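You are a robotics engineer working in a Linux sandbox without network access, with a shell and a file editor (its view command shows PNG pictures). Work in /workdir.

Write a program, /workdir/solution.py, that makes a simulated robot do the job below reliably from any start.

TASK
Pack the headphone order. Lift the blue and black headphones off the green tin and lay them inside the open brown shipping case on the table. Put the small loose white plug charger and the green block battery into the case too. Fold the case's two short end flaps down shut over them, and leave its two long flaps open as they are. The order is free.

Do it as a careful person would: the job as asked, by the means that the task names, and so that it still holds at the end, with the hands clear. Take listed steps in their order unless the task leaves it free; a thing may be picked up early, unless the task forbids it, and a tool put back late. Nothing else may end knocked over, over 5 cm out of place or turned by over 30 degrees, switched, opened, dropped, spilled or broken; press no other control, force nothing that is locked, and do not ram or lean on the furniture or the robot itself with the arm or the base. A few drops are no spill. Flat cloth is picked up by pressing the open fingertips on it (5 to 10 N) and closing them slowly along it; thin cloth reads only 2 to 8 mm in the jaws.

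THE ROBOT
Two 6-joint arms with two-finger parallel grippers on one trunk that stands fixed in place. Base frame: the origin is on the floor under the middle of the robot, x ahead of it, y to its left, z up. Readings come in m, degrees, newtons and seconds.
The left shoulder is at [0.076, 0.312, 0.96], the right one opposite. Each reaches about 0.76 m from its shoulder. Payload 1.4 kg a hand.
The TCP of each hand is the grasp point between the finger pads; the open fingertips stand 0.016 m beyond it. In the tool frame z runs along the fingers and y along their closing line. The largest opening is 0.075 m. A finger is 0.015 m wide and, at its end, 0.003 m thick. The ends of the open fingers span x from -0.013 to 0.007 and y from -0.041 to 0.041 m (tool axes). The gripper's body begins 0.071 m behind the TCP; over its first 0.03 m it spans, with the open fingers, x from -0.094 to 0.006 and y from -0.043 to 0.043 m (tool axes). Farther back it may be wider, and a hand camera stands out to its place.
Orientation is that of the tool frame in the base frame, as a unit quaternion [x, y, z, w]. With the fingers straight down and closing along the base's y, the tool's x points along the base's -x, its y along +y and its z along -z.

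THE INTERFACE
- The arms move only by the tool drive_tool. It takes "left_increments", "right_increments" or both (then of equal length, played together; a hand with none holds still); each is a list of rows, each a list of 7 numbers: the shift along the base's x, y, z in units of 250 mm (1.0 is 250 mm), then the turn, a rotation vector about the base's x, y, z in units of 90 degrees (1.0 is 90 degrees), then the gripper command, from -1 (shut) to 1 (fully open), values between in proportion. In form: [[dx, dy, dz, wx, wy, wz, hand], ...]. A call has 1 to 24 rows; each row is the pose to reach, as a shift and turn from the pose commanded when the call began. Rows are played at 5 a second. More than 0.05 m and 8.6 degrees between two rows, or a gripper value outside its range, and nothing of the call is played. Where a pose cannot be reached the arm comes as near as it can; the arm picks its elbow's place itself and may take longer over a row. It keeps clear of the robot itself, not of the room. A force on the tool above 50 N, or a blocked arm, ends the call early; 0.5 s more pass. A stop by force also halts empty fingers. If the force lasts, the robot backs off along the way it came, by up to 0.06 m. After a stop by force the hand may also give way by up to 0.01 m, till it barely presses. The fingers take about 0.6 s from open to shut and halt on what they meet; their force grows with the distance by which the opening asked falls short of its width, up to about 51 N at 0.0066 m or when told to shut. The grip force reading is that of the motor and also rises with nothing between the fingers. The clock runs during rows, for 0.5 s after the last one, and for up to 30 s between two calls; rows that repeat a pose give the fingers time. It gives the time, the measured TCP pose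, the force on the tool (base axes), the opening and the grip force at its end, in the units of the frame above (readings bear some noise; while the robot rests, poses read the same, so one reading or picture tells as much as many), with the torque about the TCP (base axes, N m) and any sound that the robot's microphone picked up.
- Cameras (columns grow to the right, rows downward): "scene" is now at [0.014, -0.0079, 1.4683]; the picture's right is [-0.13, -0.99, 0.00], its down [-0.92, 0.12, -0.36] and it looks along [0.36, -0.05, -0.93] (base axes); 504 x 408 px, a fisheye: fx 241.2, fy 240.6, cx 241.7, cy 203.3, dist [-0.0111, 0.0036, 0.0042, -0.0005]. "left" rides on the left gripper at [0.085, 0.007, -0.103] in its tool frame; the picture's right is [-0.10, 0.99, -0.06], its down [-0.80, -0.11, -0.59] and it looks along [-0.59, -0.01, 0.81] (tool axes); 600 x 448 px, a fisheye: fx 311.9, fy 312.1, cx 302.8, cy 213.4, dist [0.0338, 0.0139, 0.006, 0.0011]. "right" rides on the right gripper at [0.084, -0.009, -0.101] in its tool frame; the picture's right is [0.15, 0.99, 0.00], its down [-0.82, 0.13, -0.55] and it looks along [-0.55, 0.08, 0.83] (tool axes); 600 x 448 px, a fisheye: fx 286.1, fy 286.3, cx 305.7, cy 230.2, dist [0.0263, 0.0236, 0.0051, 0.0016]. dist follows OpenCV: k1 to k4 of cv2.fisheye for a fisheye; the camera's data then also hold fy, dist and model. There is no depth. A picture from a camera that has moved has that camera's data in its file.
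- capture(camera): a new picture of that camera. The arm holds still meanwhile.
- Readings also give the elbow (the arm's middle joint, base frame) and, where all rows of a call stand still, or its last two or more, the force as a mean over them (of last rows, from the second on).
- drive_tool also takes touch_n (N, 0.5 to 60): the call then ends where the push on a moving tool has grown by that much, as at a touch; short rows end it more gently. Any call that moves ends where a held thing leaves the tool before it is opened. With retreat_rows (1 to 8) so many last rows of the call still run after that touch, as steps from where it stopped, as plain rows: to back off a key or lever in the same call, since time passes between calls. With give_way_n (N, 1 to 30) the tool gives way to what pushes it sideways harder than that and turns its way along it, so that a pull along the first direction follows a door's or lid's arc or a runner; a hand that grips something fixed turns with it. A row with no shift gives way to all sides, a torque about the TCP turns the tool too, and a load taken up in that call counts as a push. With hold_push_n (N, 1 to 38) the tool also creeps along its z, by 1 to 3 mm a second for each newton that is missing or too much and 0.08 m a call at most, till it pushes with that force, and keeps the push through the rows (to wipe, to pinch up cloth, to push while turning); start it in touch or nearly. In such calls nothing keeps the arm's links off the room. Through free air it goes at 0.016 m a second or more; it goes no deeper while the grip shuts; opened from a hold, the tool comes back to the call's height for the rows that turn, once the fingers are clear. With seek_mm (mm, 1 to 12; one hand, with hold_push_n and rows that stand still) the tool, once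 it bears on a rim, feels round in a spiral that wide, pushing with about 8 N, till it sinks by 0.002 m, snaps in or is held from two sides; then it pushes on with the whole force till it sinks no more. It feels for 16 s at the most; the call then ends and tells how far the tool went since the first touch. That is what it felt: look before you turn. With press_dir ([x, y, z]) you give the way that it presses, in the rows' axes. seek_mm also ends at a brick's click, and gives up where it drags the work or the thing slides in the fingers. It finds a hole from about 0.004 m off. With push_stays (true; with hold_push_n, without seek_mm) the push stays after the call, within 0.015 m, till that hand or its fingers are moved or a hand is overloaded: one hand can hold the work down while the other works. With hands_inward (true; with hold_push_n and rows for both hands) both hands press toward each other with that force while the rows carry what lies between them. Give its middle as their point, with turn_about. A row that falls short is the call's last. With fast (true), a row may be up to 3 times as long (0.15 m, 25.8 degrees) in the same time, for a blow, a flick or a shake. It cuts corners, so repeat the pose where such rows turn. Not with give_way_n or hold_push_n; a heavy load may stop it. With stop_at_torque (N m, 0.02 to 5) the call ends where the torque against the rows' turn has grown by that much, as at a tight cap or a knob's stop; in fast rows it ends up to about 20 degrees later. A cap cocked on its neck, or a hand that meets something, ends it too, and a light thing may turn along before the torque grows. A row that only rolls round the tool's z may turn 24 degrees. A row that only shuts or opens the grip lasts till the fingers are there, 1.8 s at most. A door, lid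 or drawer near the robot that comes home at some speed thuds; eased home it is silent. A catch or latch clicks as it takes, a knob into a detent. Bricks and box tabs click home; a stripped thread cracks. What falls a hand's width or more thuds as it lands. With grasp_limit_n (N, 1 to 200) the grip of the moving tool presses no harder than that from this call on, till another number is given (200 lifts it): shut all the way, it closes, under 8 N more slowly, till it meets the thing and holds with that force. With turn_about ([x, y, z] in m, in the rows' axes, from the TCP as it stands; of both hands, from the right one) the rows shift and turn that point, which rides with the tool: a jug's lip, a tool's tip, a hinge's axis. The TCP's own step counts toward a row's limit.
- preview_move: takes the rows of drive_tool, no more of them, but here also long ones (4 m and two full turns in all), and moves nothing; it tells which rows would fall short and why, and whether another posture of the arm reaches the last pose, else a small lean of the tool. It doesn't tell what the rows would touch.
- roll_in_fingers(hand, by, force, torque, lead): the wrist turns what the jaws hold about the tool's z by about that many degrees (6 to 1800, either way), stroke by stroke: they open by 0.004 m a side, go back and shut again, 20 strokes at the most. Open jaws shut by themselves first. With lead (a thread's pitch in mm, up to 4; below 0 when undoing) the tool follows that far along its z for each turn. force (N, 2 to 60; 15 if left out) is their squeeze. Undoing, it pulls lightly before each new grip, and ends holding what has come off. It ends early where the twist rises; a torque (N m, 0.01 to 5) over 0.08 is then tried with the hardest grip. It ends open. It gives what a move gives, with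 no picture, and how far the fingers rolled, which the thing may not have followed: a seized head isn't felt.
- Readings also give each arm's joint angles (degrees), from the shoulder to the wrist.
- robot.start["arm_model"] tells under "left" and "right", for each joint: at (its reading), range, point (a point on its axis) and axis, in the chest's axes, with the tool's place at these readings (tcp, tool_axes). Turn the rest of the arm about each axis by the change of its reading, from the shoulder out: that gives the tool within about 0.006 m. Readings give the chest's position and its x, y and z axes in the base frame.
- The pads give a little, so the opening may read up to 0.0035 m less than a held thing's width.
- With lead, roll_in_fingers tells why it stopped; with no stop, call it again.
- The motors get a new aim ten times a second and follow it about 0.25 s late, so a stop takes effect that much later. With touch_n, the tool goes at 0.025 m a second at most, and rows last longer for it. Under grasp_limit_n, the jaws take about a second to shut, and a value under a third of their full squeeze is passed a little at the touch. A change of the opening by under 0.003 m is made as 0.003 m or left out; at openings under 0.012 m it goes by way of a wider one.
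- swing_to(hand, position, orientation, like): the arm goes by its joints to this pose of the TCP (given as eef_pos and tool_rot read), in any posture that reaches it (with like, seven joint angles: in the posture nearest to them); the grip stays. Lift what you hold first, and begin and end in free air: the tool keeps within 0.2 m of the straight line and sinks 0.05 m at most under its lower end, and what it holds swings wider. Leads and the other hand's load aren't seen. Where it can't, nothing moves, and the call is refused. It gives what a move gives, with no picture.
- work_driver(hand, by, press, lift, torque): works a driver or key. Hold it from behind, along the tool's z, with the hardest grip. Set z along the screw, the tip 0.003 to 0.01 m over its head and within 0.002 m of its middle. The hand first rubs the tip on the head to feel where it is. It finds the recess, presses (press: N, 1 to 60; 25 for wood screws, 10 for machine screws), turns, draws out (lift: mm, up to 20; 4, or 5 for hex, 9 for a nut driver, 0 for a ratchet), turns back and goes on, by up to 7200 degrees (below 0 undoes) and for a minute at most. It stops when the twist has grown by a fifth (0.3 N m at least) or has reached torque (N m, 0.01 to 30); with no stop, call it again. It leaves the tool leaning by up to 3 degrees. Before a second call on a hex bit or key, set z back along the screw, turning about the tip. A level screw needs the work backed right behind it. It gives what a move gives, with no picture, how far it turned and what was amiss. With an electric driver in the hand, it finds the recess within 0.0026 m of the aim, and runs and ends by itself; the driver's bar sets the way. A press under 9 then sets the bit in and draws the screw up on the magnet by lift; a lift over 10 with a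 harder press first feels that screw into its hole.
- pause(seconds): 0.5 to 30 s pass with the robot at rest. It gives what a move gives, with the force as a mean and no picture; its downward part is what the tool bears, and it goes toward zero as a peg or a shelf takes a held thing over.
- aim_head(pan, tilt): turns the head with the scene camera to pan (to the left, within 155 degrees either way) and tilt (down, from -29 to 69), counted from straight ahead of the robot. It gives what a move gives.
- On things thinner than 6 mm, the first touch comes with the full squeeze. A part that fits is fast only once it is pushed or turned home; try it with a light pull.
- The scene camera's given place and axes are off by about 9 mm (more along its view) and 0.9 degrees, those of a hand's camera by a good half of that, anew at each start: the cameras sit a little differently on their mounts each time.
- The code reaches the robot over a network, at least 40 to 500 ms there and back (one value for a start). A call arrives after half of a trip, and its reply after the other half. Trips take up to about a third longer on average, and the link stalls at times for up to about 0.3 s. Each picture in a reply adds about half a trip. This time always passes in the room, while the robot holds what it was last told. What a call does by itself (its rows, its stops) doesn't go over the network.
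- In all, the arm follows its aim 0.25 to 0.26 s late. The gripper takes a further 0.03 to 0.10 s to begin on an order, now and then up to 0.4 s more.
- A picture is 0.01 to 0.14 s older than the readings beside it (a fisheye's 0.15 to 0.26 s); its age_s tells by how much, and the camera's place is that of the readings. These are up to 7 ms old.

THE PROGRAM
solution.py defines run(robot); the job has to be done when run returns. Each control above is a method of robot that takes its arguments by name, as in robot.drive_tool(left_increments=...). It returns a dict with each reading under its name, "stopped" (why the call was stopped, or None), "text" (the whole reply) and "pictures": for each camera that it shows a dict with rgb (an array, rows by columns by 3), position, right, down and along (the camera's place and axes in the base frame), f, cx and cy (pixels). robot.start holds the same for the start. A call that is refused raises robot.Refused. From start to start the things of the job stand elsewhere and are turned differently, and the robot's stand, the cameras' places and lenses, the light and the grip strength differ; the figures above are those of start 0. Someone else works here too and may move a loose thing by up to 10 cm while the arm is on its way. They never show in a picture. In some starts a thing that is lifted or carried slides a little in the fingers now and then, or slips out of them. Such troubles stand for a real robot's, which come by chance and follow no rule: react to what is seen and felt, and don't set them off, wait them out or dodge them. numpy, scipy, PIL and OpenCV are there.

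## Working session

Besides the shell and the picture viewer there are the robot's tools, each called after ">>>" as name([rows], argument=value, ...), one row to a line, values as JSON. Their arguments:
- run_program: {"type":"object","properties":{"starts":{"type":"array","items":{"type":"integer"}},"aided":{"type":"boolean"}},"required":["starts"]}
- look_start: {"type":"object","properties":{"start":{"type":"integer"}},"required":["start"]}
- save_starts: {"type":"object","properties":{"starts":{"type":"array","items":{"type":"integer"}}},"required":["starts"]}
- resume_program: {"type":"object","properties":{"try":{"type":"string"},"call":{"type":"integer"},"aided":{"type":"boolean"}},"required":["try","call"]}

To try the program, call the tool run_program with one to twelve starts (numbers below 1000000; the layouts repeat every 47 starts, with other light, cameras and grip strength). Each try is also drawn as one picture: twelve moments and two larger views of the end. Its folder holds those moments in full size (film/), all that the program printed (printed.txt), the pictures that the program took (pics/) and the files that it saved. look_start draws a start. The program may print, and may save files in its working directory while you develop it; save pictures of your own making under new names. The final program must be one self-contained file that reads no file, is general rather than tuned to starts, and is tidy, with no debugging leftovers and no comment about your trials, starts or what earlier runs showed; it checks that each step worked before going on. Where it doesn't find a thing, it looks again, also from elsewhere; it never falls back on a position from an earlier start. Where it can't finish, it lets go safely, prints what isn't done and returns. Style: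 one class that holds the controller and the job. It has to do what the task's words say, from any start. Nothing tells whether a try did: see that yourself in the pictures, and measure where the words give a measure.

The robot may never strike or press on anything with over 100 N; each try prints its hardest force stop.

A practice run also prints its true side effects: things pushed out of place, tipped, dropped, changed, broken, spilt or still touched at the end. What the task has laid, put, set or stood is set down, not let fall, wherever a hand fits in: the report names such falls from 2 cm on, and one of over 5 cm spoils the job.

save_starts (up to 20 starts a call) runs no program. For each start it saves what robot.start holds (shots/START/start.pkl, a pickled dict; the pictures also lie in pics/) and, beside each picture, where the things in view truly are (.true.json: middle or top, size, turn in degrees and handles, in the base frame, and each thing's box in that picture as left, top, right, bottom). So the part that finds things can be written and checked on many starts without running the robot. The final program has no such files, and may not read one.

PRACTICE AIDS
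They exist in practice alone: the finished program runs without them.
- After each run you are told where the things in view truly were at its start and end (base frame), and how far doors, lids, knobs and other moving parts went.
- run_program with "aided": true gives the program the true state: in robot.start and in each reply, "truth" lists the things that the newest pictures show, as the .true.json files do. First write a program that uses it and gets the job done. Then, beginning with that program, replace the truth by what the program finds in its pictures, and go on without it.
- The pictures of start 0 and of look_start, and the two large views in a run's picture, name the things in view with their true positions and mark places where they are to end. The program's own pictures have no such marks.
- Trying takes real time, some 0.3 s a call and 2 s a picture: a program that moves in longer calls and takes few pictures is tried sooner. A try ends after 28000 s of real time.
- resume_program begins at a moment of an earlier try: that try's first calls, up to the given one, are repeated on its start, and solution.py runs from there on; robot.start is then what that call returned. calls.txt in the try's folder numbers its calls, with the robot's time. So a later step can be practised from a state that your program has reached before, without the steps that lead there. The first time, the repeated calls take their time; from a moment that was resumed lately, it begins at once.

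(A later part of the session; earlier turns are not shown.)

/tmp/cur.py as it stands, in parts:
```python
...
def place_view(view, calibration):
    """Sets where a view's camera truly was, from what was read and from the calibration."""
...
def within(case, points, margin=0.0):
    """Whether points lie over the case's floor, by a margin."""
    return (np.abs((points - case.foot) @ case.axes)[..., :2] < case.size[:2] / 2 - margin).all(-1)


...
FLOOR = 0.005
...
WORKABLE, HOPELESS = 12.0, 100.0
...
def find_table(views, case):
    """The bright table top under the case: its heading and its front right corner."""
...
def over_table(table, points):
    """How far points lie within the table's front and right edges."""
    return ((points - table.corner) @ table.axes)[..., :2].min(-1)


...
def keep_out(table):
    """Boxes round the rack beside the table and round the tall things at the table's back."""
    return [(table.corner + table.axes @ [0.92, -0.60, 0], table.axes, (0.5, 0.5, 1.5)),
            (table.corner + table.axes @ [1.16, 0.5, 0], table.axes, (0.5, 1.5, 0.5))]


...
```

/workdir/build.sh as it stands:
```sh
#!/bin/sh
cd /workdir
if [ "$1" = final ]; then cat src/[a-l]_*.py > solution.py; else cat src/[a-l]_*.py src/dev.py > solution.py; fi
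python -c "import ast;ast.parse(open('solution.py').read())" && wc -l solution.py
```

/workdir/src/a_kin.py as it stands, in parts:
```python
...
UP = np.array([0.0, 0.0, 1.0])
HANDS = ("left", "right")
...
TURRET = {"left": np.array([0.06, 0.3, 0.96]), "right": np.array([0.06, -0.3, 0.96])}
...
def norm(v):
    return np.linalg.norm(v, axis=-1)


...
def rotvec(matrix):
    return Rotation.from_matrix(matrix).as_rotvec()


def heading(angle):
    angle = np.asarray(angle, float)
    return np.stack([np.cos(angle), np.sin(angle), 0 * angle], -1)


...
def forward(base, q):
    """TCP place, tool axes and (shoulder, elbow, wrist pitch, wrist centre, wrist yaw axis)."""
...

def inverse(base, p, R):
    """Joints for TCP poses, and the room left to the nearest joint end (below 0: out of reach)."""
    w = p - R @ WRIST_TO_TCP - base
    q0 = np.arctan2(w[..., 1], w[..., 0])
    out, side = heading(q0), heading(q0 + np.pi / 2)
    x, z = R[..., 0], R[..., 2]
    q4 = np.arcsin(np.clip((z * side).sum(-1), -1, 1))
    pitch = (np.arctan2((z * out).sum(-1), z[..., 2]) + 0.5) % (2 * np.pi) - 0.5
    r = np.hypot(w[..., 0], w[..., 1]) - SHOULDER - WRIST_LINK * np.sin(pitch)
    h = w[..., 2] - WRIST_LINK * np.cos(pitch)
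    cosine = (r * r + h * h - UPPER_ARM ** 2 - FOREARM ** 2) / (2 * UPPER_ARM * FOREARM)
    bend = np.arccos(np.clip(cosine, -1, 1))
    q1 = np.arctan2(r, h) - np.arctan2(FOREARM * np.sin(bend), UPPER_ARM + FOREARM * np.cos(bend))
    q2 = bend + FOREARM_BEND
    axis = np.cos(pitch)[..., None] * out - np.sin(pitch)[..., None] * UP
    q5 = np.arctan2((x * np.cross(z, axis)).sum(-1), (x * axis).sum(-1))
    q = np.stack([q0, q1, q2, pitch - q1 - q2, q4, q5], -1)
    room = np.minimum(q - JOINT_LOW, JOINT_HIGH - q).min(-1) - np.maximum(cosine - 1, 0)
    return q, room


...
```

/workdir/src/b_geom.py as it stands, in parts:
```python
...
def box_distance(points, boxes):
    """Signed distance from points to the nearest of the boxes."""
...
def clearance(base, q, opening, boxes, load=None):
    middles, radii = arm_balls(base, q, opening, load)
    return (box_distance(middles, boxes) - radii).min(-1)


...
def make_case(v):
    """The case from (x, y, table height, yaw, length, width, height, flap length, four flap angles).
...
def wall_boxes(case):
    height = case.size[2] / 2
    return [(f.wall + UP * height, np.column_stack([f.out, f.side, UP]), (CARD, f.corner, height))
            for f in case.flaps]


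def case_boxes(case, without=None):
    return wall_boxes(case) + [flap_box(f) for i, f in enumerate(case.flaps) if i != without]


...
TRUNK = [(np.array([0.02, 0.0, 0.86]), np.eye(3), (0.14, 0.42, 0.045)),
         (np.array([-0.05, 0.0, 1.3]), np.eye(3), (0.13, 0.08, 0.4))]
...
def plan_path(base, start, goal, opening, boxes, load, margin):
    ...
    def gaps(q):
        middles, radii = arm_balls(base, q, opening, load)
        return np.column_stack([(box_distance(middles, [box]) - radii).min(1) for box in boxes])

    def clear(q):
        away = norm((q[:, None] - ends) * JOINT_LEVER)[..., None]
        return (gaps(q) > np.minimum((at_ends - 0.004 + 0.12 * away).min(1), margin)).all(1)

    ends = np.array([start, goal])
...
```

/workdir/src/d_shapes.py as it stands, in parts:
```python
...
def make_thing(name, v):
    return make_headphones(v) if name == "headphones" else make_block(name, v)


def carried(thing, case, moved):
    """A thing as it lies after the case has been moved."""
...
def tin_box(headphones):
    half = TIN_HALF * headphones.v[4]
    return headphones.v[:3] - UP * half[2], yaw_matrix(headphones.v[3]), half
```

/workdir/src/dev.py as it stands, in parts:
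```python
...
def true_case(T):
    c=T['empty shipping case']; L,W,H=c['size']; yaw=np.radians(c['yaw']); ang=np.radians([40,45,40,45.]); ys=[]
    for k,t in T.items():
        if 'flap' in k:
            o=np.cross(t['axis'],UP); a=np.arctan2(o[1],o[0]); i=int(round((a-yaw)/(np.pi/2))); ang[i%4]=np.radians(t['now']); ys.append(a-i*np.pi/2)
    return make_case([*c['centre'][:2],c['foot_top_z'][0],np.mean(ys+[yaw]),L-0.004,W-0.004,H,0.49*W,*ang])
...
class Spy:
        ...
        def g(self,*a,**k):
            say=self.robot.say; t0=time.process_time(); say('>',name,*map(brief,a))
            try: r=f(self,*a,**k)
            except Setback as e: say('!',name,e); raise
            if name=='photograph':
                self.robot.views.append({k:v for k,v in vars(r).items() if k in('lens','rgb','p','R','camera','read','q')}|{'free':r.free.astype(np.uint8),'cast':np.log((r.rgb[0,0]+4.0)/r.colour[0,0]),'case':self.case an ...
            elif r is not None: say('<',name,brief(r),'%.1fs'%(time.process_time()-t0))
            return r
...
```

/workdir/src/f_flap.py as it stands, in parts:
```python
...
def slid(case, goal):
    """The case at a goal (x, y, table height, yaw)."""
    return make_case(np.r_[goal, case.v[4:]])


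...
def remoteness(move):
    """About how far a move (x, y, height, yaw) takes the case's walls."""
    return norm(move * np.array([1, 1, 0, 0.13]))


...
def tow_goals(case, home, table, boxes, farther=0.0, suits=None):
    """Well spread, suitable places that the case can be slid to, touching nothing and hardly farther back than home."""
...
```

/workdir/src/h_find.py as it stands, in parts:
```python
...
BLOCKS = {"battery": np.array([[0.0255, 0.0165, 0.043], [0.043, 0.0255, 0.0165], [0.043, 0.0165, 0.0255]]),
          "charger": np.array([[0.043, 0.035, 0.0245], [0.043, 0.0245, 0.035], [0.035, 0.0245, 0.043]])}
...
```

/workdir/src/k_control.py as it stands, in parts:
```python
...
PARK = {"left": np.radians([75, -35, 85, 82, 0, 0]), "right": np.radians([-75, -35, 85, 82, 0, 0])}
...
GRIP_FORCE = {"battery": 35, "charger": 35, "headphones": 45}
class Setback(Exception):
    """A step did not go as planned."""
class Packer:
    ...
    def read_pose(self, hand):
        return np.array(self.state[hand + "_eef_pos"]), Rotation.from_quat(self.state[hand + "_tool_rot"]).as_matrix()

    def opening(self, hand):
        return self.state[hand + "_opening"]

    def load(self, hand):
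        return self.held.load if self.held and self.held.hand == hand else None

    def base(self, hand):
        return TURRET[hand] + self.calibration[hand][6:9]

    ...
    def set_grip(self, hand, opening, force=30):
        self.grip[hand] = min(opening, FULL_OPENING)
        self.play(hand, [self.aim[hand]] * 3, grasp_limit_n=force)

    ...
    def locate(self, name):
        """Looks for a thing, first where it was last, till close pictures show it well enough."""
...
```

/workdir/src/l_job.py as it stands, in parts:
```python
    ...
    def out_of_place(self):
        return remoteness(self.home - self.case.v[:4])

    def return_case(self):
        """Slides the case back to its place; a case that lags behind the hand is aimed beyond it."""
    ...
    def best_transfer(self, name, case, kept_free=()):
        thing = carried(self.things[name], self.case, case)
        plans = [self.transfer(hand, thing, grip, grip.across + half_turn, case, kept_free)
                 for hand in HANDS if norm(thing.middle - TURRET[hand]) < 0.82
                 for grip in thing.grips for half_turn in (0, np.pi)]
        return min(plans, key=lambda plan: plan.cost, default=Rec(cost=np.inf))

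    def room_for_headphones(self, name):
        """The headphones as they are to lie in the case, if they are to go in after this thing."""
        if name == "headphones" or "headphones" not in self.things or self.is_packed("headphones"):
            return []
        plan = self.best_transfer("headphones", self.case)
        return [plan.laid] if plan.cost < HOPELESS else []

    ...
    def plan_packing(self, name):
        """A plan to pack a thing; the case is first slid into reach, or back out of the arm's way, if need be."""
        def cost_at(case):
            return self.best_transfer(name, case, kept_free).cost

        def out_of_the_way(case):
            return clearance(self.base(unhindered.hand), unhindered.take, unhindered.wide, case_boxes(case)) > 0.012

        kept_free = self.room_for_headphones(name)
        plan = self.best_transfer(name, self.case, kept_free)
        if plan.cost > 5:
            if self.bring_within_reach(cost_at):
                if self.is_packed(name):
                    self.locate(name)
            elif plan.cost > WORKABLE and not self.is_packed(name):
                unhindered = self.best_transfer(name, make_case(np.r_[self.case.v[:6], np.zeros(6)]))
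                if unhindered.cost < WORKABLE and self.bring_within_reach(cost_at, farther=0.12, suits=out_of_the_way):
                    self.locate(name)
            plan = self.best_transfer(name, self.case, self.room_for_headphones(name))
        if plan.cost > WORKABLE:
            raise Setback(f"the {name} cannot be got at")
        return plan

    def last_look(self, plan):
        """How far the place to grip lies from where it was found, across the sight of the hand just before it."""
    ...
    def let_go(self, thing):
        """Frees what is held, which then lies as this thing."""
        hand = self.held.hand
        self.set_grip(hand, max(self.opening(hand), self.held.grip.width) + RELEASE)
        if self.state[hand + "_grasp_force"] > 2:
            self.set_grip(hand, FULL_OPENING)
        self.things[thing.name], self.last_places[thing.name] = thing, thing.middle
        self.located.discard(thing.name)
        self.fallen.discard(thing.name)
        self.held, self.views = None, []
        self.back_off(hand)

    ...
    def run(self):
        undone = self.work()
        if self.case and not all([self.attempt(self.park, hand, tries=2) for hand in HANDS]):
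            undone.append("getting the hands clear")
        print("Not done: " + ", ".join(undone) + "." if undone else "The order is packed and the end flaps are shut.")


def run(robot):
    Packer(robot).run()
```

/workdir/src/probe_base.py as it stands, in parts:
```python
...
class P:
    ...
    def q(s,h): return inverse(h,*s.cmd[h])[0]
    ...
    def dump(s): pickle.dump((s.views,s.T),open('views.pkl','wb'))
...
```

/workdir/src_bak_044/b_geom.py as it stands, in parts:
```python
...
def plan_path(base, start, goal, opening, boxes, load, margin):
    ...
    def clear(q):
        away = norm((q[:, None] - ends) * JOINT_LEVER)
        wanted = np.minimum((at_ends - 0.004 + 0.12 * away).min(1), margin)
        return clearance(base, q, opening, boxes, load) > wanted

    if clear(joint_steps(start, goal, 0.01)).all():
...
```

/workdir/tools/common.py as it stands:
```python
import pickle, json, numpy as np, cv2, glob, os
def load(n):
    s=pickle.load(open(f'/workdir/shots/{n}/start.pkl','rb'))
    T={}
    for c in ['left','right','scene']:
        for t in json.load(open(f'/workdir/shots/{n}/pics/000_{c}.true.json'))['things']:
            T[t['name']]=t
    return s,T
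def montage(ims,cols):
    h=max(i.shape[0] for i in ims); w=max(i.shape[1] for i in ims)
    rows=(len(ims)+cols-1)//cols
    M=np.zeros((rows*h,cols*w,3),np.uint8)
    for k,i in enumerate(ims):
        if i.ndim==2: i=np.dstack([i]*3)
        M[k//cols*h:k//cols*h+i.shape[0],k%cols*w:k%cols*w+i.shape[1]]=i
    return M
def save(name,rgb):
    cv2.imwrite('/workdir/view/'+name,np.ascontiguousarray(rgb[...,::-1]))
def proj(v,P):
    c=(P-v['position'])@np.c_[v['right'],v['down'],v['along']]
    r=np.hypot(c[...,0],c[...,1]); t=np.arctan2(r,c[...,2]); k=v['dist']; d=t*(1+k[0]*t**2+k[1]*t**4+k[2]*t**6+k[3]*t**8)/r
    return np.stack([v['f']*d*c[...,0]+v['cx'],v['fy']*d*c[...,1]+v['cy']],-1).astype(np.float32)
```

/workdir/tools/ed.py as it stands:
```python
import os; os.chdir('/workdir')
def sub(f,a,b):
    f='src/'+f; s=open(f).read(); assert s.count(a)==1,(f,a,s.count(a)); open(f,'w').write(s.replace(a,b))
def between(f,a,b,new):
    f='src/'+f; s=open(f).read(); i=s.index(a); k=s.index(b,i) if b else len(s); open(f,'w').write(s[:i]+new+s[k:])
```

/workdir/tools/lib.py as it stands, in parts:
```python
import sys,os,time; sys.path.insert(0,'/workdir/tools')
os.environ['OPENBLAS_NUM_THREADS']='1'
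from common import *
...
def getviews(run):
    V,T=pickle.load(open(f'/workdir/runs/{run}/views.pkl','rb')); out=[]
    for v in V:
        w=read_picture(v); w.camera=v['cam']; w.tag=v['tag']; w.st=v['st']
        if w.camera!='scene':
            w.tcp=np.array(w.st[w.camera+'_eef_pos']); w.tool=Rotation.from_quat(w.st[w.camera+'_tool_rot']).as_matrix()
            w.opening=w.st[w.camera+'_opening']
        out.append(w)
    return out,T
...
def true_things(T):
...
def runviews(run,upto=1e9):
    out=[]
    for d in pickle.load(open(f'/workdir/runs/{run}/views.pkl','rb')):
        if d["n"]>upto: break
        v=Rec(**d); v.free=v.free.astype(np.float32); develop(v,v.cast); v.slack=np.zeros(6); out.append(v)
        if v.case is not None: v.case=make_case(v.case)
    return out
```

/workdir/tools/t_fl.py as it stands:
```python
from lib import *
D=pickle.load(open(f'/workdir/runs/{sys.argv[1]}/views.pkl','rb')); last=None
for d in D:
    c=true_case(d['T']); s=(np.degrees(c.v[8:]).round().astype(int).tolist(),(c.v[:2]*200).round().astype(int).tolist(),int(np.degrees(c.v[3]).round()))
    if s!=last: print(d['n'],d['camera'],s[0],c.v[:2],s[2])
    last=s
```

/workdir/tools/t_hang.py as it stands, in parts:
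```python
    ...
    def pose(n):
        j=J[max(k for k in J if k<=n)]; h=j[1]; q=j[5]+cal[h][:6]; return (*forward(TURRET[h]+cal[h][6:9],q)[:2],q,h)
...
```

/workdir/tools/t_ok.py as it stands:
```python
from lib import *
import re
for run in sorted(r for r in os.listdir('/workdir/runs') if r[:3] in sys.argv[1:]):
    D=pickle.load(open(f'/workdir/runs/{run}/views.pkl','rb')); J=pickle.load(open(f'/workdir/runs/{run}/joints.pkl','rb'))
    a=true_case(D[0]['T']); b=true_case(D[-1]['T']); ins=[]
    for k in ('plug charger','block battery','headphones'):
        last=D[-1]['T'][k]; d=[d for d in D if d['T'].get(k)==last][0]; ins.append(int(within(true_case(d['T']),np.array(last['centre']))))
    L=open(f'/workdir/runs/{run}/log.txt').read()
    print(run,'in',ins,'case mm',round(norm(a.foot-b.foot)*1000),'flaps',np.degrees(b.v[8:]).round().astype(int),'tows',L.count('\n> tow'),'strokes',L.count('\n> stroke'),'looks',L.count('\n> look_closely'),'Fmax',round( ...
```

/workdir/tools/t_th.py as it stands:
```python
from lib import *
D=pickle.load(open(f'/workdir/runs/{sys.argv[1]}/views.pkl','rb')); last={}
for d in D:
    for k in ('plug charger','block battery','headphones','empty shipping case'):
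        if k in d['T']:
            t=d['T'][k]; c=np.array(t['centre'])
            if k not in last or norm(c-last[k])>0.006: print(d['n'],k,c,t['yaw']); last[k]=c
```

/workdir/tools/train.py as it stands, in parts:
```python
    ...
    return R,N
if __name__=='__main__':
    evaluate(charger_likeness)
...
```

```bash
cd /workdir/tools; python t_ok.py 049; python t_th.py 049_start99 | grep battery; cd ..; L=runs/049_start228/log.txt; a=$(grep -n "set_grip left 0.000 45" $L | head -1 | cut -d: -f1); sed -n "$a,\$p" $L | grep -E "^   #.* left|off|^> (travel|arrive|let_go)" | sed -E 's/ F \[.*//; s/\[[-0-9. ]{30,}\]//' | head -44 | paste -sd' ' | sed 's/  */ /g; s/#/\n#/g' | cut -c1-120; grep -n -B9 "^! .* fell short" runs/049_start101/log.txt | grep -vE "photograph|capture|! (fold|pack)" | cut -c1-260 | head -50
```

```text
049_start101 in [1, 1, 1] case mm 9 flaps [-90  46 -90  46] tows 2 strokes 5 looks 10 Fmax 17 takes ['0.0', '0.1', '0.3', '3.4'] cpu 54.0
049_start124 in [1, 1, 1] case mm 2 flaps [-90  49 -90  45] tows 4 strokes 3 looks 9 Fmax 16 takes ['0.1', '5.6', '0.1', '1.3'] cpu 96.3
049_start228 in [1, 1, 1] case mm 19 flaps [-90  47 -90  46] tows 2 strokes 2 looks 8 Fmax 15 takes ['0.6', '3.5', '2.9'] cpu 45.7
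049_start99 in [1, 1, 1] case mm 2 flaps [-90  46 -90  46] tows 2 strokes 2 looks 7 Fmax 19 takes ['0.0', '0.1', '2.3'] cpu 45.2
7 block battery [ 0.488 -0.621  0.837] 141.0
63 block battery [ 0.591 -0.21   1.007] 161.0
75 block battery [ 0.592 -0.208  0.843] 161.0
160 block battery [ 0.567 -0.209  0.843] -172.0
214 block battery [ 0.592 -0.211  0.843] 161.0
 
#145 left 3 t 356.7 [0.7188, 0.394, 0.9033] 
#146 left 3 t 358.4 [0.7181, 0.3946, 0.9047] off [ -0. 1. -12.] 
#147 left 6 t 360.6 [0.7155, 0.4132, 0.9085] off [-11. -5. -33.] 
#148 left 4 t 362.3 [0.7204, 0.4165, 0.9211] off [ -5. -1. -21.] 
#149 left 2 t 363.6 [0.7254, 0.4184, 0.9382] off [ 0. 1. -4.] 
#150 left 5 t 365.5 [0.7337, 0.4411, 0.991] off [ 2. -1. 24.] 
#151 left 3 t 367.1 [0.7342, 0.4419, 0.9772] off [ 2. 0. 11.] > travel left 
#152 left 24 t 372.9 [0.6657, 0.1627, 1.1394] 
#153 left 8 t 375.4 [0.6417, 0.0462, 1.0261] off [ 7. 4. 13.] 
#156 left 18 t 382.1 [0.6418, 0.0296, 0.888] off [ -4. 5. -16.] 
#157 left 2 t 383.4 [0.6417, 0.027, 0.8856] off [ -4. 3. -18.] 
#158 left 2 t 384.7 [0.6398, 0.0289, 0.8932] off [ -6. 4. -11.] > arrive left <(4, 6)> False 
#159 left 7 t 387.1 [0.6444, 0.0234, 0.8761] off [-1. -1. 7.] 
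#160 left 1 t 388.3 [0.6442, 0.022, 0.8751] off [-1. -2. 6.] 
#161 left 1 t 389.4 [0.6455, 0.0215, 0.8756] off [ 0. -3. 7.] > let_go {name=headphones v=} 
#162 left 3 t 391.1 [0.6497, 0.0225, 0.8788] 
#163 left 16 t 395.3 [0.65, 0.0116, 0.9896] off [ 2. -3. 14.] 
#164 left 3 t 397.1 [0.6499, 0.0115, 0.9904] > travel left 
#165 left 9 t 399.8 [0.5491, 0.0667, 1.0525] off [ 4. -2. -3.] 
#167 capture left 
#168 left 3 t 409.1 [0.5464, 0.0674, 1.0516] > travel left 
#169 left 24 t 414.8 [0.7026, 0.3521, 1.1353] 
#170 left 4 t 416.6 [0.6478, 0.334, 0.9945] off [ 3. -3. 7.]
557-> travel left [ 1.309 -0.611  1.484  1.431  0.     0.   ]
558-   #186 left 24 t 395.4 [0.1354, 0.4778, 1.1848] F [2.7, -0.2, 4.6] open 0.0748 0.1  
559-   #187 left 2 t 396.5 [0.1042, 0.4543, 1.184] F [2.3, -0.5, 3.0] open 0.0748 0.0  
560-      off [-1.  1.  3.]
561-> set_grip right 0.000 15
562-   #188 right 3 t 402.2 [0.1012, -0.467, 1.1956] F [0.1, 0.0, 0.1] open 0.0 0.0  
563-> approach right [-0.35   0.998  1.969 -1.217  1.201  1.081] 0.035
564-> travel right [-0.409  1.019  1.667 -0.903  1.26   1.046]
565-   #189 right 24 t 405.0 [0.1616, -0.4116, 1.2817] F [0.7, 0.4, -1.8] open 0.0 0.0  ["right hand out of reach, approached as far as the arm can: row 6 (row 6: the arm can't take that pose from this posture; short by 0.016 m and 5.0 degrees)"]
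566:! travel the right arm fell short
567:! approach the right arm fell short
568:! stroke the right arm fell short
--
577-> fold 2
578-> stroke 2
579-> best_stroke {v=[ 0.435 -0.071  0.714  2.388  0.271  0.217  0.099  0.109  0.601  0.779  1.073  0.798]} 2
580-< best_stroke {hand=right cost=0.513} 0.6s
581-> approach right [-0.347  0.996  1.963 -1.217  1.214  1.019] 0.035
582-> travel right [-0.412  0.998  1.638 -0.857  1.277  0.981]
583-   #194 right 24 t 414.2 [0.1712, -0.4086, 1.2902] F [-1.0, 0.2, 2.9] open 0.0 0.0  ["right hand out of reach, approached as far as the arm can: row 7 (row 7: the arm can't take that pose from this posture; short by 0.014 m and 4.0 degrees)"]
584:! travel the right arm fell short
585:! approach the right arm fell short
586:! stroke the right arm fell short
```

```bash
cd /workdir/tools; cat > t_101.py <<'EOF'
from lib import *
J={j[0]:j for j in pickle.load(open('/workdir/runs/049_start101/joints.pkl','rb'))}
for n in (189,194):
    _,h,a0,r0,way,read,F,held=J[n]; q=np.vstack([a0,r0,way[:10],read]); p,R,parts=forward(0,q)
    print(n); print(np.c_[np.degrees(q).round(),(parts[3]*heading(q[:,0])).sum(1)])
EOF
python t_101.py; grep -l "out of reach" ../runs/0[234]*/log.txt; grep -h "out of reach" ../runs/0[234]*/log.txt | sed -E 's/.*(row [0-9]+ \(.*)/\1/' | cut -c1-150
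```

```text
189
[[-75.    -35.     85.     80.     -2.      2.      0.072]
 [-74.    -35.     84.     80.     -2.      2.      0.072]
 [-72.    -37.     83.     78.      0.      1.      0.059]
 [-69.    -38.     82.     77.      3.     -0.      0.047]
 [-66.    -39.     80.     75.      6.     -1.      0.034]
 [-63.    -41.     79.     73.      9.     -2.      0.02 ]
 [-60.    -42.     77.     71.     11.     -3.      0.005]
 [-57.    -44.     76.     70.     14.     -4.     -0.01 ]
 [-55.    -45.     74.     68.     17.     -5.     -0.025]
 [-52.    -43.     74.     64.     20.     -3.     -0.012]
 [-49.    -39.     76.     57.     22.      2.      0.029]
 [-46.    -34.     78.     50.     25.      6.      0.07 ]
 [-62.    -42.     77.     72.     14.     -4.      0.003]]
194
[[-75.    -33.     84.     80.     -5.      3.      0.089]
 [-75.    -33.     84.     80.     -5.      3.      0.089]
 [-72.    -34.     83.     78.     -2.      2.      0.077]
 [-69.    -35.     82.     76.      0.      1.      0.065]
 [-67.    -37.     80.     75.      3.     -0.      0.051]
 [-64.    -38.     79.     73.      6.     -1.      0.038]
 [-61.    -40.     77.     71.      8.     -2.      0.024]
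 [-58.    -41.     76.     70.     11.     -3.      0.01 ]
 [-56.    -43.     75.     68.     14.     -4.     -0.005]
 [-53.    -42.     74.     65.     16.     -4.     -0.007]
 [-50.    -38.     76.     59.     20.      1.      0.032]
 [-48.    -34.     78.     52.     23.      5.      0.071]
 [-34.    -42.     76.     70.    -10.      2.      0.005]]
../runs/020_start37/log.txt
../runs/025_start69/log.txt
../runs/049_start101/log.txt
../runs/049_start99/log.txt
row 1 (row 1: the arm can't take that pose from this posture; short by 0.0 m and 3.0 degrees)"]
row 1 (row 1: the arm can't take that pose from this posture; short by 0.0 m and 3.0 degrees)"]
row 6 (row 6: the arm can't take that pose from this posture; short by 0.016 m and 5.0 degrees)"]
row 7 (row 7: the arm can't take that pose from this posture; short by 0.014 m and 4.0 degrees)"]
row 1 (row 1: the arm can't take that pose from this posture; short by 0.0 m and 3.0 degrees)"]
```

```bash
cd /workdir; python - <<'EOF'
exec(open('/workdir/tools/ed.py').read())
sub('b_geom.py','''        return (gaps(q) > np.minimum((at_ends - 0.004 + 0.12 * away).min(1), margin)).all(1)
''','''        wanted = np.minimum((at_ends - 0.004 + 0.12 * away).min(1), margin)
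        return (gaps(q) > wanted).all(1) & (outreach(q) > min(outreach(ends).min(), 0.06) - 0.01)
''')
sub('a_kin.py','''def inverse(base''','''def outreach(q):
    """How far the wrist is ahead of the turret's axis; near that axis the arm cannot follow a pose."""
    return (forward(0, q)[2][3] * heading(q[..., 0])).sum(-1)


def inverse(base''')
EOF
./build.sh; grep -B4 -A2 "out of reach" runs/049_start99/log.txt | cut -c1-120; cd tools; python t_fl.py 049_start124; python - <<'EOF'
from lib import *
import re
n=int(re.search(r'#(\d+) .*out of reach',open('/workdir/runs/049_start99/log.txt').read())[1])
j=[j for j in pickle.load(open('/workdir/runs/049_start99/joints.pkl','rb')) if j[0]==n][0]; print(np.degrees(np.vstack([j[2],j[3],j[4][:2],j[5]])).round())
EOF
```

```text
2228 solution.py
      off [ 0. -2. -0.]
> settle right [ 0.057  0.64   1.656  0.251  0.805 -0.882]
> let_go {name=headphones v=[ 0.63  -0.159  0.82   1.121  1.139]}
> set_grip right 0.051
   #128 right 3 t 272.8 [0.5462, -0.1769, 0.8608] F [0.1, 0.7, -1.1] open 0.0513 0.0  ["right hand out of reach, approac
> lift right <(13, 6)>
   #129 right 19 t 277.2 [0.575, -0.1446, 1.0104] F [-4.7, -0.6, -2.2] open 0.0513 0.1  
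6 scene [19, 45, 56, 45] [0.543 0.272] -3
67 scene [19, 46, 51, 46] [0.533 0.343] -10
123 scene [19, 46, 51, 46] [0.479 0.348] -31
145 left [19, 46, 51, 55] [0.485 0.359] -29
228 scene [2, 46, 51, 55] [0.486 0.359] -29
231 scene [-23, 46, 51, 55] [0.486 0.359] -29
234 scene [-48, 46, 51, 55] [0.485 0.359] -29
242 scene [-77, 46, 51, 55] [0.485 0.359] -29
257 scene [-90, 46, 51, 55] [0.489 0.359] -28
283 scene [-90, 47, 46, 56] [0.545 0.27 ] -2
292 scene [-90, 47, 28, 56] [0.545 0.27 ] -2
295 scene [-90, 47, 4, 56] [0.545 0.27 ] -2
298 scene [-90, 47, -20, 56] [0.545 0.27 ] -2
301 scene [-90, 47, -45, 56] [0.545 0.27 ] -2
309 scene [-90, 47, -90, 56] [0.545 0.27 ] -2
337 scene [-90, 49, -90, 45] [0.544 0.274] -3
[[  3.  37.  95.  13.  49. -49.]
 [  2.  37.  96.  14.  49. -48.]
 [  3.  37.  95.  13.  49. -49.]
 [  3.  37.  95.  13.  49. -49.]
 [  2.  37.  96.  14.  49. -48.]]
```

```bash
cd /workdir/tools; cat > mk_worlds.py <<'EOF'
from lib import *
W={}
for d in sorted(glob.glob('/workdir/runs/0[234]*_start*'))[::-1]:
    n=int(d.split('start')[-1])%47
    if n in W or not os.path.exists(d+'/views.pkl'): continue
    try:
        D=pickle.load(open(d+'/views.pkl','rb')); T=D[9]['T']; th=true_things(T); case=true_case(T)
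        if len(th)<3 or any(within(case,t.middle) for t in th.values()): continue
        V=runviews(d[14:],D[6]['n']); V=[place_view(v,D[-1]['cal']) for v in V]
        t=find_table(V,make_case(D[8]['case'])); W[n]=(case.v,dict(vars(t)),{k:x.v for k,x in th.items()})
    except Exception as e: print(d,repr(e)[:80])
pickle.dump(W,open('/workdir/worlds.pkl','wb')); print(len(W),sorted(set(range(47))-set(W)))
EOF
python mk_worlds.py
cat > fuzz.py <<'EOF'
import sys,os,time,glob,pickle,traceback,io,contextlib; os.environ['OPENBLAS_NUM_THREADS']='1'
for f in sorted(glob.glob('/workdir/src/[a-l]_*.py')): exec(compile(open(f).read(),f,'exec'))
np.set_printoptions(precision=3,suppress=True,linewidth=200,legacy='1.25'); cv2.setNumThreads(1)
W=pickle.load(open('/workdir/worlds.pkl','rb')); S=None
def seen_thing(name,q=0.8,close=2):
    t=S.true[name]; return Rec(**vars(make_thing(name,t.v)),level=t.v[2],size=1.0,stance=0,quality=q,close=close)
classify=lambda v,c:v
def find_thing(name,views,case,table,missed=()):
    if name not in S.true: return Rec(quality=0,close=0)
    return seen_thing(name,close=sum(v.camera!='scene' for v in views))
fit_thing=lambda name,views,case,stance,guess,freedom: seen_thing(name,0.8 if norm(S.true[name].v[:2]-guess[:2])<0.02 else 0.2)
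shown=lambda *a:1.0
least_seen=lambda views,case,table,near,tried: near+[*S.r.normal(0,0.08,2),0]
def fit_case(views,case,*a): return make_case(S.case.v+S.delta),0.9
scan_flaps=lambda v,c,*a:c
match_case=lambda *a:None
agreement=lambda m:0.9 if norm(S.delta[:4])<0.01 else 0.3
class Sim(Packer):
    def __init__(s,seed):
        s.r=r=np.random.default_rng(seed); s.n=list(W)[seed%len(W)]; cv,t,th=W[s.n]
        st=pickle.load(open(f'/workdir/shots/{s.n}/start.pkl','rb'))
        super().__init__(Rec(start=st,pause=lambda seconds:s.state,Refused=KeyError)); s.state=dict(st); s.w=(make_case(cv),Rec(**t))
        s.true={k:make_thing(k,v) for k,v in th.items()}; s.delta=np.zeros(12); s.inhand=None; s.calls=0; s.notes=[]; s.touch=False; s.worst=9
        s.slips={k:r.uniform(0.02,0.7) for k in th if r.random()<0.4}; s.moves={k for k in th if k!='headphones' and r.random()<0.25}
        s.blocks=set(r.integers(5,130,r.integers(0,3)).tolist()); s.stiff=r.random()<0.15; s.shove=r.integers(5,100) if r.random()<0.1 else -1
        for h in HANDS: s.put(h,PARK[h])
    def put(s,h,q):
        p,R,_=forward(TURRET[h],q); s.aim[h]=q; s.state[h+'_eef_pos']=p; s.state[h+'_tool_rot']=Rotation.from_matrix(R).as_quat()
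    def survey(s):
        s.case,s.table=s.w; s.home,s.first_angles=s.case.v[:4],s.case.v[8:]; s.views=[Rec(camera='left',p=UP*9)]*2; s.truetin=[tin_box(s.true['headphones'])]
    def photograph(s,c):
        return Rec(camera=c,p=UP*1.46 if c=='scene' else s.read_pose(c)[0]+s.read_pose(c)[1]@s.mounts[c].p)
    def move_case(s,case):
        s.true={k:carried(t,s.case,case) for k,t in s.true.items()}; super().move_case(case); s.delta=np.zeros(12)
    def drop(s,name,v0,p,spread,tumble):
        for k in range(400):
            v=v0.copy(); v[:2]=p[:2]+heading(s.r.uniform(0,7))[:2]*s.r.uniform(0,spread+k*0.0005); v[3]+=s.r.normal(0,1.5 if name in BLOCKS and tumble else 0.3)
            v[2]=s.case.table+FLOOR*within(s.case,v[:3])
            if tumble and name in BLOCKS: v[4:7]=BLOCKS[name][s.r.choice(3,p=[.1,.75,.15] if name=='battery' else [.75,.2,.05])]*(v0[4:7].prod()/BLOCKS[name][0].prod())**(1/3)
            t=make_thing(name,v); bx=case_boxes(s.case)+s.truetin+[b for o in s.true.values() if o.name!=name for b in o.boxes]
            if (box_distance(t.balls[:,:3],bx)-t.balls[:,3]).min()>0 and len(set(within(s.case,t.balls[:,:3])))==1 and over_table(s.table,t.middle)>0.01: break
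        s.true[name]=t; s.notes.append(f"{'slip' if tumble else 'move'} {name[:4]} {'in' if within(s.case,t.middle) else 'out'} gap{1000*(box_distance(t.balls[:,:3],wall_boxes(s.case))-t.balls[:,3]).min():.0f}")
    def last_look(s,plan):
        n=plan.thing.name
        if n in s.moves: s.moves.discard(n); s.drop(n,s.true[n].v,s.true[n].middle,0.1,False)
        return super().last_look(plan)
    def play(s,h,joints,**o):
        s.calls+=1; q=np.vstack([s.aim[h],joints]); p,R,_=forward(TURRET[h],q); d=norm(np.diff(p,axis=0))
        assert d.max()<0.05 and norm(rotvec(R[1:]@np.swapaxes(R[:-1],1,2))).max()<0.15,'row too long'
        if outreach(q).min()<0.03: s.notes.append('SINGULAR')
        if s.calls==s.shove and not s.touch: s.delta[:2]=s.r.uniform(-0.04,0.02,2); s.notes.append('shove')
        if o:
            s.state[h+'_grasp_force']=0
            if s.grip[h]==0 and not s.inhand and s.held and s.held.thing.name in s.true:
                t=s.true[s.held.thing.name]
                if min(norm(g.point-p[0]) for g in t.grips)<0.03: s.inhand=(h,s.true.pop(t.name),s.held.grip.width); s.gone=0
            if s.inhand and s.inhand[0]==h and s.grip[h]>0: s.inhand=None
            s.state[h+'_opening']=s.inhand[2] if s.inhand and s.inhand[0]==h else max(s.grip[h],0.003*(o['grasp_limit_n']==25))
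            return
        stop=None; k=len(q)-1
        if s.calls in s.blocks: k=s.r.integers(0,len(q)); stop='blocked'; s.notes.append('block')
        if s.inhand and s.inhand[0]==h:
            t=s.inhand[1]; gone=s.gone+np.r_[0,np.cumsum(d)]; s.gone=gone[k]
            if s.gone>s.slips.get(t.name,9): k=np.argmax(gone>s.slips.pop(t.name)); stop='left the tool'; s.inhand=None; s.state[h+'_opening']=0.0; s.drop(t.name,t.v,p[k],0.05,True)
        if not s.touch: s.worst=min(s.worst,clearance(TURRET[h],q[:k+1],s.opening(h),case_boxes(s.case),s.load(h)).min())
        s.put(h,q[k])
        if stop: s.trim[h]=np.zeros(6); raise Setback(stop)
    def let_go(s,thing):
        s.true[thing.name]=make_thing(thing.name,thing.v); super().let_go(thing)
    def touching(s,f,*a):
        s.touch=True
        try: return f(*a)
        finally: s.touch=False
    def tow(s,*a): return s.touching(super().tow,*a)
    def stroke(s,*a): return s.touching(super().stroke,*a)
    def case_has_moved(s):
        if s.stiff and sys._getframe(1).f_code.co_name=='stroke':
            f=s.case.flaps[sys._getframe(1).f_locals['index']]
            if -0.3<f.angle<0.3: s.delta[:3]=-0.02*f.out; s.notes.append('stiff')
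        return super().case_has_moved()
    def attempt(s,step,*a,**k):
        def guarded(*a):
            try: step(*a)
            except Setback: raise
            except Exception: s.notes.append('ERROR '+' < '.join(traceback.format_exc().strip().split('\n')[-1:-8:-1])[:700]); raise
        return super().attempt(guarded,*a,**k)
if __name__=='__main__':
  for seed in eval(sys.argv[1]):
    t0=time.process_time(); S=Sim(seed); out=io.StringIO()
    try:
        with contextlib.redirect_stdout(out): S.run()
        L=out.getvalue().strip().split('\n'); res='ok' if L[-1].startswith('The order') else L[-1]
        if S.fallen: res+=f' fallen{S.fallen}'
        if res!='ok': res+=' | '+' '.join(dict.fromkeys(l[9:] for l in L[:-1]))
    except Exception: res='CRASH '+' < '.join(traceback.format_exc().strip().split('\n')[-1:-8:-1])[:700]
    print(seed,'L%d'%S.n,res,S.notes,'gap%.0f'%(1000*S.worst),'%.0fs'%(time.process_time()-t0),flush=True)
EOF
timeout 280 python fuzz.py "range(0,12,2)" > /tmp/f0.txt & timeout 280 python fuzz.py "range(1,12,2)" > /tmp/f1.txt; wait; cat /tmp/f0.txt /tmp/f1.txt | cut -c1-600
```

```text
40 [0, 2, 4, 6, 8, 10, 12]Traceback (most recent call last):
  File "/workdir/tools/fuzz.py", line 2, in <module>
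    for f in sorted(glob.glob('/workdir/src/[a-l]_*.py')): exec(compile(open(f).read(),f,'exec'))
                                                                ~~~~~~~^^^^^^^^^^^^^^^^^^^^^^^^^
  File "/workdir/src/l_job.py", line 3
    def surroundings(self, case):
IndentationError: unexpected indent
Traceback (most recent call last):
  File "/workdir/tools/fuzz.py", line 2, in <module>
    for f in sorted(glob.glob('/workdir/src/[a-l]_*.py')): exec(compile(open(f).read(),f,'exec'))
                                                                ~~~~~~~^^^^^^^^^^^^^^^^^^^^^^^^^
  File "/workdir/src/l_job.py", line 3
    def surroundings(self, case):
IndentationError: unexpected indent
```

```bash
cd /workdir/tools; sed -i "2s|.*|f='/tmp/fz%d.py'%os.getpid(); os.system('cat /workdir/src/[a-l]_*.py > '+f); exec(compile(open(f).read(),f,'exec'))|" fuzz.py; timeout 560 python fuzz.py "range(0,40,2)" > /tmp/f0.txt 2>&1 & timeout 560 python fuzz.py "range(1,40,2)" > /tmp/f1.txt 2>&1; wait; cat /tmp/f0.txt /tmp/f1.txt | sort -n | cut -c1-500 | tr -d "'"
```

```text
0 L5 ok [slip batt in gap38, slip char out gap151, block, block] gap-18 48s
1 L40 ok [slip batt in gap8] gap5 34s
2 L30 Not done: packing the battery, folding the flaps. fallen{battery} | blocked. the battery cannot be seen where expected. left the tool. the battery cannot be got at. [block, move batt out gap206, slip batt out gap36, block, slip head out gap234] gap4 127s
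3 L7 ok [move char out gap77, block, slip head out gap13] gap12 24s
4 L41 ok [move char out gap80] gap12 29s
5 L26 ok [move batt in gap5] gap-15 17s
6 L24 ok [slip batt in gap69, block, slip char out gap114, shove, block, stiff, stiff] gap10 24s
7 L22 ok [move char out gap95, stiff, stiff] gap12 12s
8 L19 ok [slip char in gap23, block, slip head in gap11, stiff, stiff] gap0 19s
9 L17 ok [slip char out gap28, stiff, block, stiff, block, stiff, stiff] gap9 30s
10 L15 ok [slip batt out gap8, move char out gap60, slip char in gap23, block] gap9 75s
11 L3 ok [move batt out gap26, slip batt out gap58, block, slip head out gap220] gap9 13s
12 L1 ok [move batt out gap170, slip batt out gap134, slip char out gap142, slip head in gap2] gap5 42s
13 L11 ok [move batt out gap165, stiff, block, stiff, block, stiff, stiff] gap12 27s
14 L9 ok [slip char out gap3] gap-18 83s
15 L46 Not done: packing the charger, folding the flaps. | left the tool. the charger cannot be got at. blocked. [move batt out gap110, slip batt out gap81, block, block] gap18 83s
16 L44 ok [move batt out gap120, slip batt out gap144, shove] gap16 55s
17 L21 ok [slip batt out gap74, slip char out gap6, shove, block] gap-5 42s
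18 L13 ok [slip char out gap220, slip head out gap7, block, block, stiff, stiff] gap-10 36s
19 L36 ok [slip batt out gap123, block] gap13 10s
21 L34 ok [move char out gap35, block] gap13 31s
23 L32 ok [slip batt out gap145, block] gap14 12s
25 L29 ok [slip batt out gap104, block, block, slip char out gap69, slip head out gap101] gap8 17s
27 L27 ok [move batt out gap30, block, slip batt in gap15, block, slip char out gap142] gap10 26s
29 L23 ok [slip batt out gap183, move char out gap83, slip head out gap55, stiff, stiff] gap-10 25s
31 L18 ok [move batt out gap13, slip char in gap22] gap-10 66s
33 L14 ok [] gap19 8s
35 L37 ok [move batt out gap97, move char out gap127, block, slip head out gap139] gap-18 43s
```

```bash
cd /workdir/tools; python - <<'EOF'
s=open('fuzz.py').read()
s=s.replace("""        if not s.touch: s.worst=min(s.worst,clearance(TURRET[h],q[:k+1],s.opening(h),case_boxes(s.case),s.load(h)).min())
""","""        if not s.touch:
            g=clearance(TURRET[h],q[:k+1],s.opening(h),case_boxes(s.case),s.load(h)); s.worst=min(s.worst,g.min())
            if g.min()<min(-0.003,g[0]-0.003): s.notes.append('HIT%.0f '%(1000*g.min())+'>'.join(f.name for f in traceback.extract_stack()[6:-2]))
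""")
s=s.replace("if __name__=='__main__':","""if os.environ.get('V'):
    def tr(n):
        f=getattr(Sim,n)
        def g(s,*a,**k):
            r=f(s,*a,**k); print(n,[x if isinstance(x,(str,int,np.ndarray)) else getattr(x,'v',np.zeros(0))[:4] for x in a],list(k),'->',getattr(r,'cost',r),file=sys.stderr); return r
        setattr(Sim,n,g)
    for n in os.environ['V'].split(): tr(n)
if __name__=='__main__':""")
open('fuzz.py','w').write(s)
EOF
python fuzz.py "[0,5,14,18,29,35]" > /tmp/f0.txt 2>&1 & (V="tow bring_within_reach best_tow" python fuzz.py "[15]"; python fuzz.py "[31,17]") > /tmp/f1.txt 2>&1; wait; cat /tmp/f0.txt /tmp/f1.txt | cut -c1-420 | tr -d "'"
```

```text
0 L5 ok [slip batt in gap38, slip char out gap151, block, block, HIT-10 fold>stroke>touching>stroke, HIT-9 fold>stroke>touching>stroke, HIT-12 fold>stroke>touching>stroke, HIT-13 fold>stroke>touching>stroke, HIT-17 fold>stroke>touching>stroke, HIT-18 fold>stroke>touching>stroke] gap-18 37s
5 L26 ok [move batt in gap5, HIT-13 fold>stroke>touching>stroke, HIT-15 fold>stroke>touching>stroke, HIT-13 fold>stroke>touching>stroke, HIT-12 fold>stroke>touching>stroke, HIT-11 fold>stroke>touching>stroke] gap-15 13s
14 L9 ok [slip char out gap3, HIT-10 fold>stroke>touching>stroke, HIT-9 fold>stroke>touching>stroke, HIT-8 fold>stroke>touching>stroke, HIT-11 fold>stroke>touching>stroke, HIT-13 fold>stroke>touching>stroke, HIT-18 fold>stroke>touching>stroke] gap-18 62s
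18 L13 ok [slip char out gap220, slip head out gap7, block, block, HIT-10 fold>stroke>touching>stroke, stiff, stiff] gap-10 27s
29 L23 ok [slip batt out gap183, move char out gap83, slip head out gap55, HIT-9 fold>stroke>touching>stroke, HIT-10 fold>stroke>touching>stroke, stiff, stiff] gap-10 19s
35 L37 ok [move batt out gap97, move char out gap127, block, slip head out gap139, HIT-12 fold>stroke>touching>stroke, HIT-12 fold>stroke>touching>stroke, HIT-18 fold>stroke>touching>stroke, HIT-12 fold>stroke>touching>stroke, HIT-11 fold>stroke>touching>stroke, HIT-13 fold>stroke>touching>stroke] gap-18 31s
best_tow [array([ 0.553,  0.367,  0.81 , -1.983]), array([ 0.511,  0.411,  0.81 , -1.543])] [] -> 0.04747818282269997
best_tow [array([ 0.553,  0.367,  0.81 , -1.983]), array([ 0.511,  0.411,  0.81 , -1.543]), array([], dtype=float64), array([], dtype=float64)] [] -> 0.04747818282269997
tow [array([ 0.511,  0.411,  0.81 , -1.543])] [] -> None
bring_within_reach [array([], dtype=float64)] [] -> True
bring_within_reach [array([], dtype=float64)] [] -> False
bring_within_reach [array([], dtype=float64)] [farther, suits] -> False
bring_within_reach [array([], dtype=float64)] [] -> False
bring_within_reach [array([], dtype=float64)] [farther, suits] -> False
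bring_within_reach [array([], dtype=float64)] [] -> False
bring_within_reach [array([], dtype=float64)] [farther, suits] -> False
bring_within_reach [array([], dtype=float64)] [] -> False
bring_within_reach [array([], dtype=float64)] [farther, suits] -> False
bring_within_reach [array([], dtype=float64)] [] -> False
bring_within_reach [array([], dtype=float64)] [farther, suits] -> False
bring_within_reach [array([], dtype=float64)] [] -> False
bring_within_reach [array([], dtype=float64)] [farther, suits] -> False
best_tow [array([ 0.511,  0.411,  0.81 , -1.543]), array([ 0.553,  0.367,  0.81 , -1.983]), array([], dtype=float64), array([], dtype=float64)] [] -> 0.048309326163832836
best_tow [array([ 0.511,  0.411,  0.81 , -1.543]), array([ 0.553,  0.367,  0.81 , -1.983]), array([], dtype=float64), array([], dtype=float64)] [] -> 0.048309326163832836
tow [array([ 0.553,  0.367,  0.81 , -1.983])] [] -> None
15 L46 Not done: packing the charger, folding the flaps. | left the tool. the charger cannot be got at. blocked. [move batt out gap110, slip batt out gap81, block, block] gap18 62s
31 L18 ok [move batt out gap13, slip char in gap22, HIT-10 fold>stroke>touching>stroke, HIT-8 fold>stroke>touching>stroke, HIT-9 fold>stroke>touching>stroke, HIT-10 fold>stroke>touching>stroke, HIT-10 fold>stroke>touching>stroke, HIT-10 fold>stroke>touching>stroke, HIT-10 fold>stroke>touching>stroke] gap-10 50s
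17 L21 ok [slip batt out gap74, slip char out gap6, HIT-5 pack>take>arrive, shove, block] gap-5 32s
```

```bash
cd /workdir/tools; sed -i 's/        s.touch=True$/        was,s.touch=s.touch,True/; s/finally: s.touch=False/finally: s.touch=was/' fuzz.py; cat > t_46b.py <<'EOF'
import sys; exec(open('fuzz.py').read().split("if __name__")[0])
S=Sim(15); S.survey()
for n in GRIP_FORCE: S.locate(n)
print(S.case.v,S.things['charger'].v,S.things['battery'].v,S.table.corner,S.table.yaw)
S.things['battery']=make_thing('battery',np.r_[S.case.foot+[0,0,FLOOR],S.things['battery'].v[3:]])
flat=make_case(np.r_[S.case.v[:6],np.zeros(6)]); un=S.best_transfer('charger',flat); print('unhindered',un.cost,un.hand,un.hold,un.grip.cost,'home',S.best_transfer('charger',S.case).cost)
boxes=[b for t in S.things.values() if not within(S.case,t.middle) for b in t.boxes]+S.tin+TRUNK+keep_out(S.table)
goals=tow_goals(S.case,S.home,S.table,boxes,farther=0.12,suits=lambda c: clearance(S.base(un.hand),un.take,un.wide,case_boxes(c))>0.012)
kf=S.room_for_headphones('charger')
for g in goals: print(g-S.home,'%.1f %.1f'%(S.best_transfer('charger',slid(S.case,g),kf).cost,6*remoteness(g-S.home)))
EOF
python t_46b.py; grep -hE "^< plan_packing|^> tow|^> pack" ../runs/042_start93/log.txt ../runs/040_start187/log.txt | cut -c1-60 | paste -sd' '
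```

```text
[ 0.553  0.367  0.81  -1.983  0.33   0.265  0.121  0.132  0.291  0.789  0.555  0.787] [0.745 0.184 0.81  2.007 0.048 0.039 0.024] [0.633 0.125 0.81  2.793 0.028 0.018 0.051] [ 0.607 -0.008  0.817] 0.6981317007977318
unhindered 5.684177510594108 left [-0.821 -0.398  0.405  0.004  0.005] 0 home 21.829802852806633
[ 0.014  0.17   0.    -0.187] 6.3 1.0
[ 0.     0.151  0.    -0.123] 5.4 0.9
[ 0.017  0.156  0.    -0.314] 11.2 1.0
[ 0.013  0.155  0.    -0.038] 3.7 0.9
[-0.002  0.157  0.    -0.24 ] 5.0 1.0
[ 0.016  0.148  0.    -0.216] 7.1 0.9
[ 0.018  0.163  0.    -0.269] 7.4 1.0
[ 0.002  0.149  0.    -0.177] 5.3 0.9
[ 0.     0.152  0.    -0.152] 4.5 0.9
> pack battery > tow [0.531 0.392 0.817 0.665] < plan_packing {hand=left cost=1.162} 19.4s < plan_packing {hand=left cost=0.087} 1.7s > pack charger > tow [0.555 0.516 0.817 1.029] < plan_packing {hand=left cost=4.231} 21.5s < plan_packing {hand=left cost=0.560} 1.6s > pack headphones < plan_packing {hand=left cost=0.678} 0.7s > tow [0.553 0.353 0.817 1.626] > tow [0.555 0.366 0.817 1.152] > tow [0.564 0.353 0.817 1.102] > pack battery < plan_packing {hand=left cost=4.246} 1.5s > pack charger > tow [0.576 0.517 0.817 1.128] < plan_packing {hand=left cost=3.647} 26.8s < plan_packing {hand=left cost=0.163} 1.6s > pack headphones < plan_packing {hand=left cost=0.755} 0.7s > tow [0.55  0.363 0.817 1.645] > tow [0.556 0.366 0.817 1.151]
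```

```bash
cd /workdir; python - <<'EOF'
exec(open('/workdir/tools/ed.py').read())
sub('l_job.py','''        if plan.cost > WORKABLE:
            raise Setback(f"the {name} cannot be got at")
''','''        if plan.cost > WORKABLE:
            if self.out_of_place() > 0.035:
                self.return_case()
            raise Setback(f"the {name} cannot be got at")
''')
EOF
./build.sh; cd tools; V="tow bring_within_reach" timeout 560 python fuzz.py "[15]" > /tmp/f0.txt 2>&1 & V="tow bring_within_reach" timeout 560 python fuzz.py "[2]" > /tmp/f1.txt 2>&1; wait; cat /tmp/f0.txt /tmp/f1.txt | sed 's/array(\[\], dtype=float64)//g' | cut -c1-300 | tr -d "'"
```

```text
2230 solution.py
tow [array([ 0.511,  0.411,  0.81 , -1.543])] [] -> None
bring_within_reach [] [] -> True
bring_within_reach [] [] -> False
bring_within_reach [] [farther, suits] -> False
bring_within_reach [] [] -> False
bring_within_reach [] [farther, suits] -> False
tow [array([ 0.553,  0.367,  0.81 , -1.983])] [] -> None
bring_within_reach [] [] -> False
tow [array([ 0.553,  0.519,  0.81 , -2.135])] [] -> None
bring_within_reach [] [farther, suits] -> True
tow [array([ 0.547,  0.364,  0.81 , -1.488])] [] -> None
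bring_within_reach [] [] -> True
tow [array([ 0.553,  0.367,  0.81 , -1.983])] [] -> None
15 L46 ok [move batt out gap110, slip batt out gap81, block, block] gap15 56s
tow [array([ 0.522,  0.36 ,  0.808, -0.19 ])] [] -> None
bring_within_reach [] [] -> True
bring_within_reach [] [] -> False
bring_within_reach [] [farther, suits] -> False
bring_within_reach [] [] -> False
bring_within_reach [] [farther, suits] -> False
tow [array([ 0.543,  0.272,  0.808, -0.058])] [] -> None
tow [array([ 0.522,  0.36 ,  0.808, -0.19 ])] [] -> None
bring_within_reach [] [] -> True
tow [array([ 0.487,  0.32 ,  0.808, -0.554])] [] -> None
bring_within_reach [] [] -> True
tow [array([ 0.543,  0.272,  0.808, -0.058])] [] -> None
2 L30 ok [block, move batt out gap206, slip batt out gap36, block, slip head out gap205] gap-1 123s
```

```bash
cd /workdir; ./build.sh final; cd tools; timeout 1700 python fuzz.py "range(40,240,2)" > /tmp/f0.txt 2>&1 & timeout 1700 python fuzz.py "range(41,240,2)" > /tmp/f1.txt 2>&1; wait; cat /tmp/f0.txt /tmp/f1.txt | wc -l; cat /tmp/f0.txt /tmp/f1.txt | sort -n | grep -E "CRASH|ERROR|Not done|fallen|HIT|SINGULAR" | cut -c1-520 | tr -d "'"
```

```text
2143 solution.py
Still running in the background as job /tmp/bash_jobs.1000/68d62ca7cc66 (pid 15202).
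```

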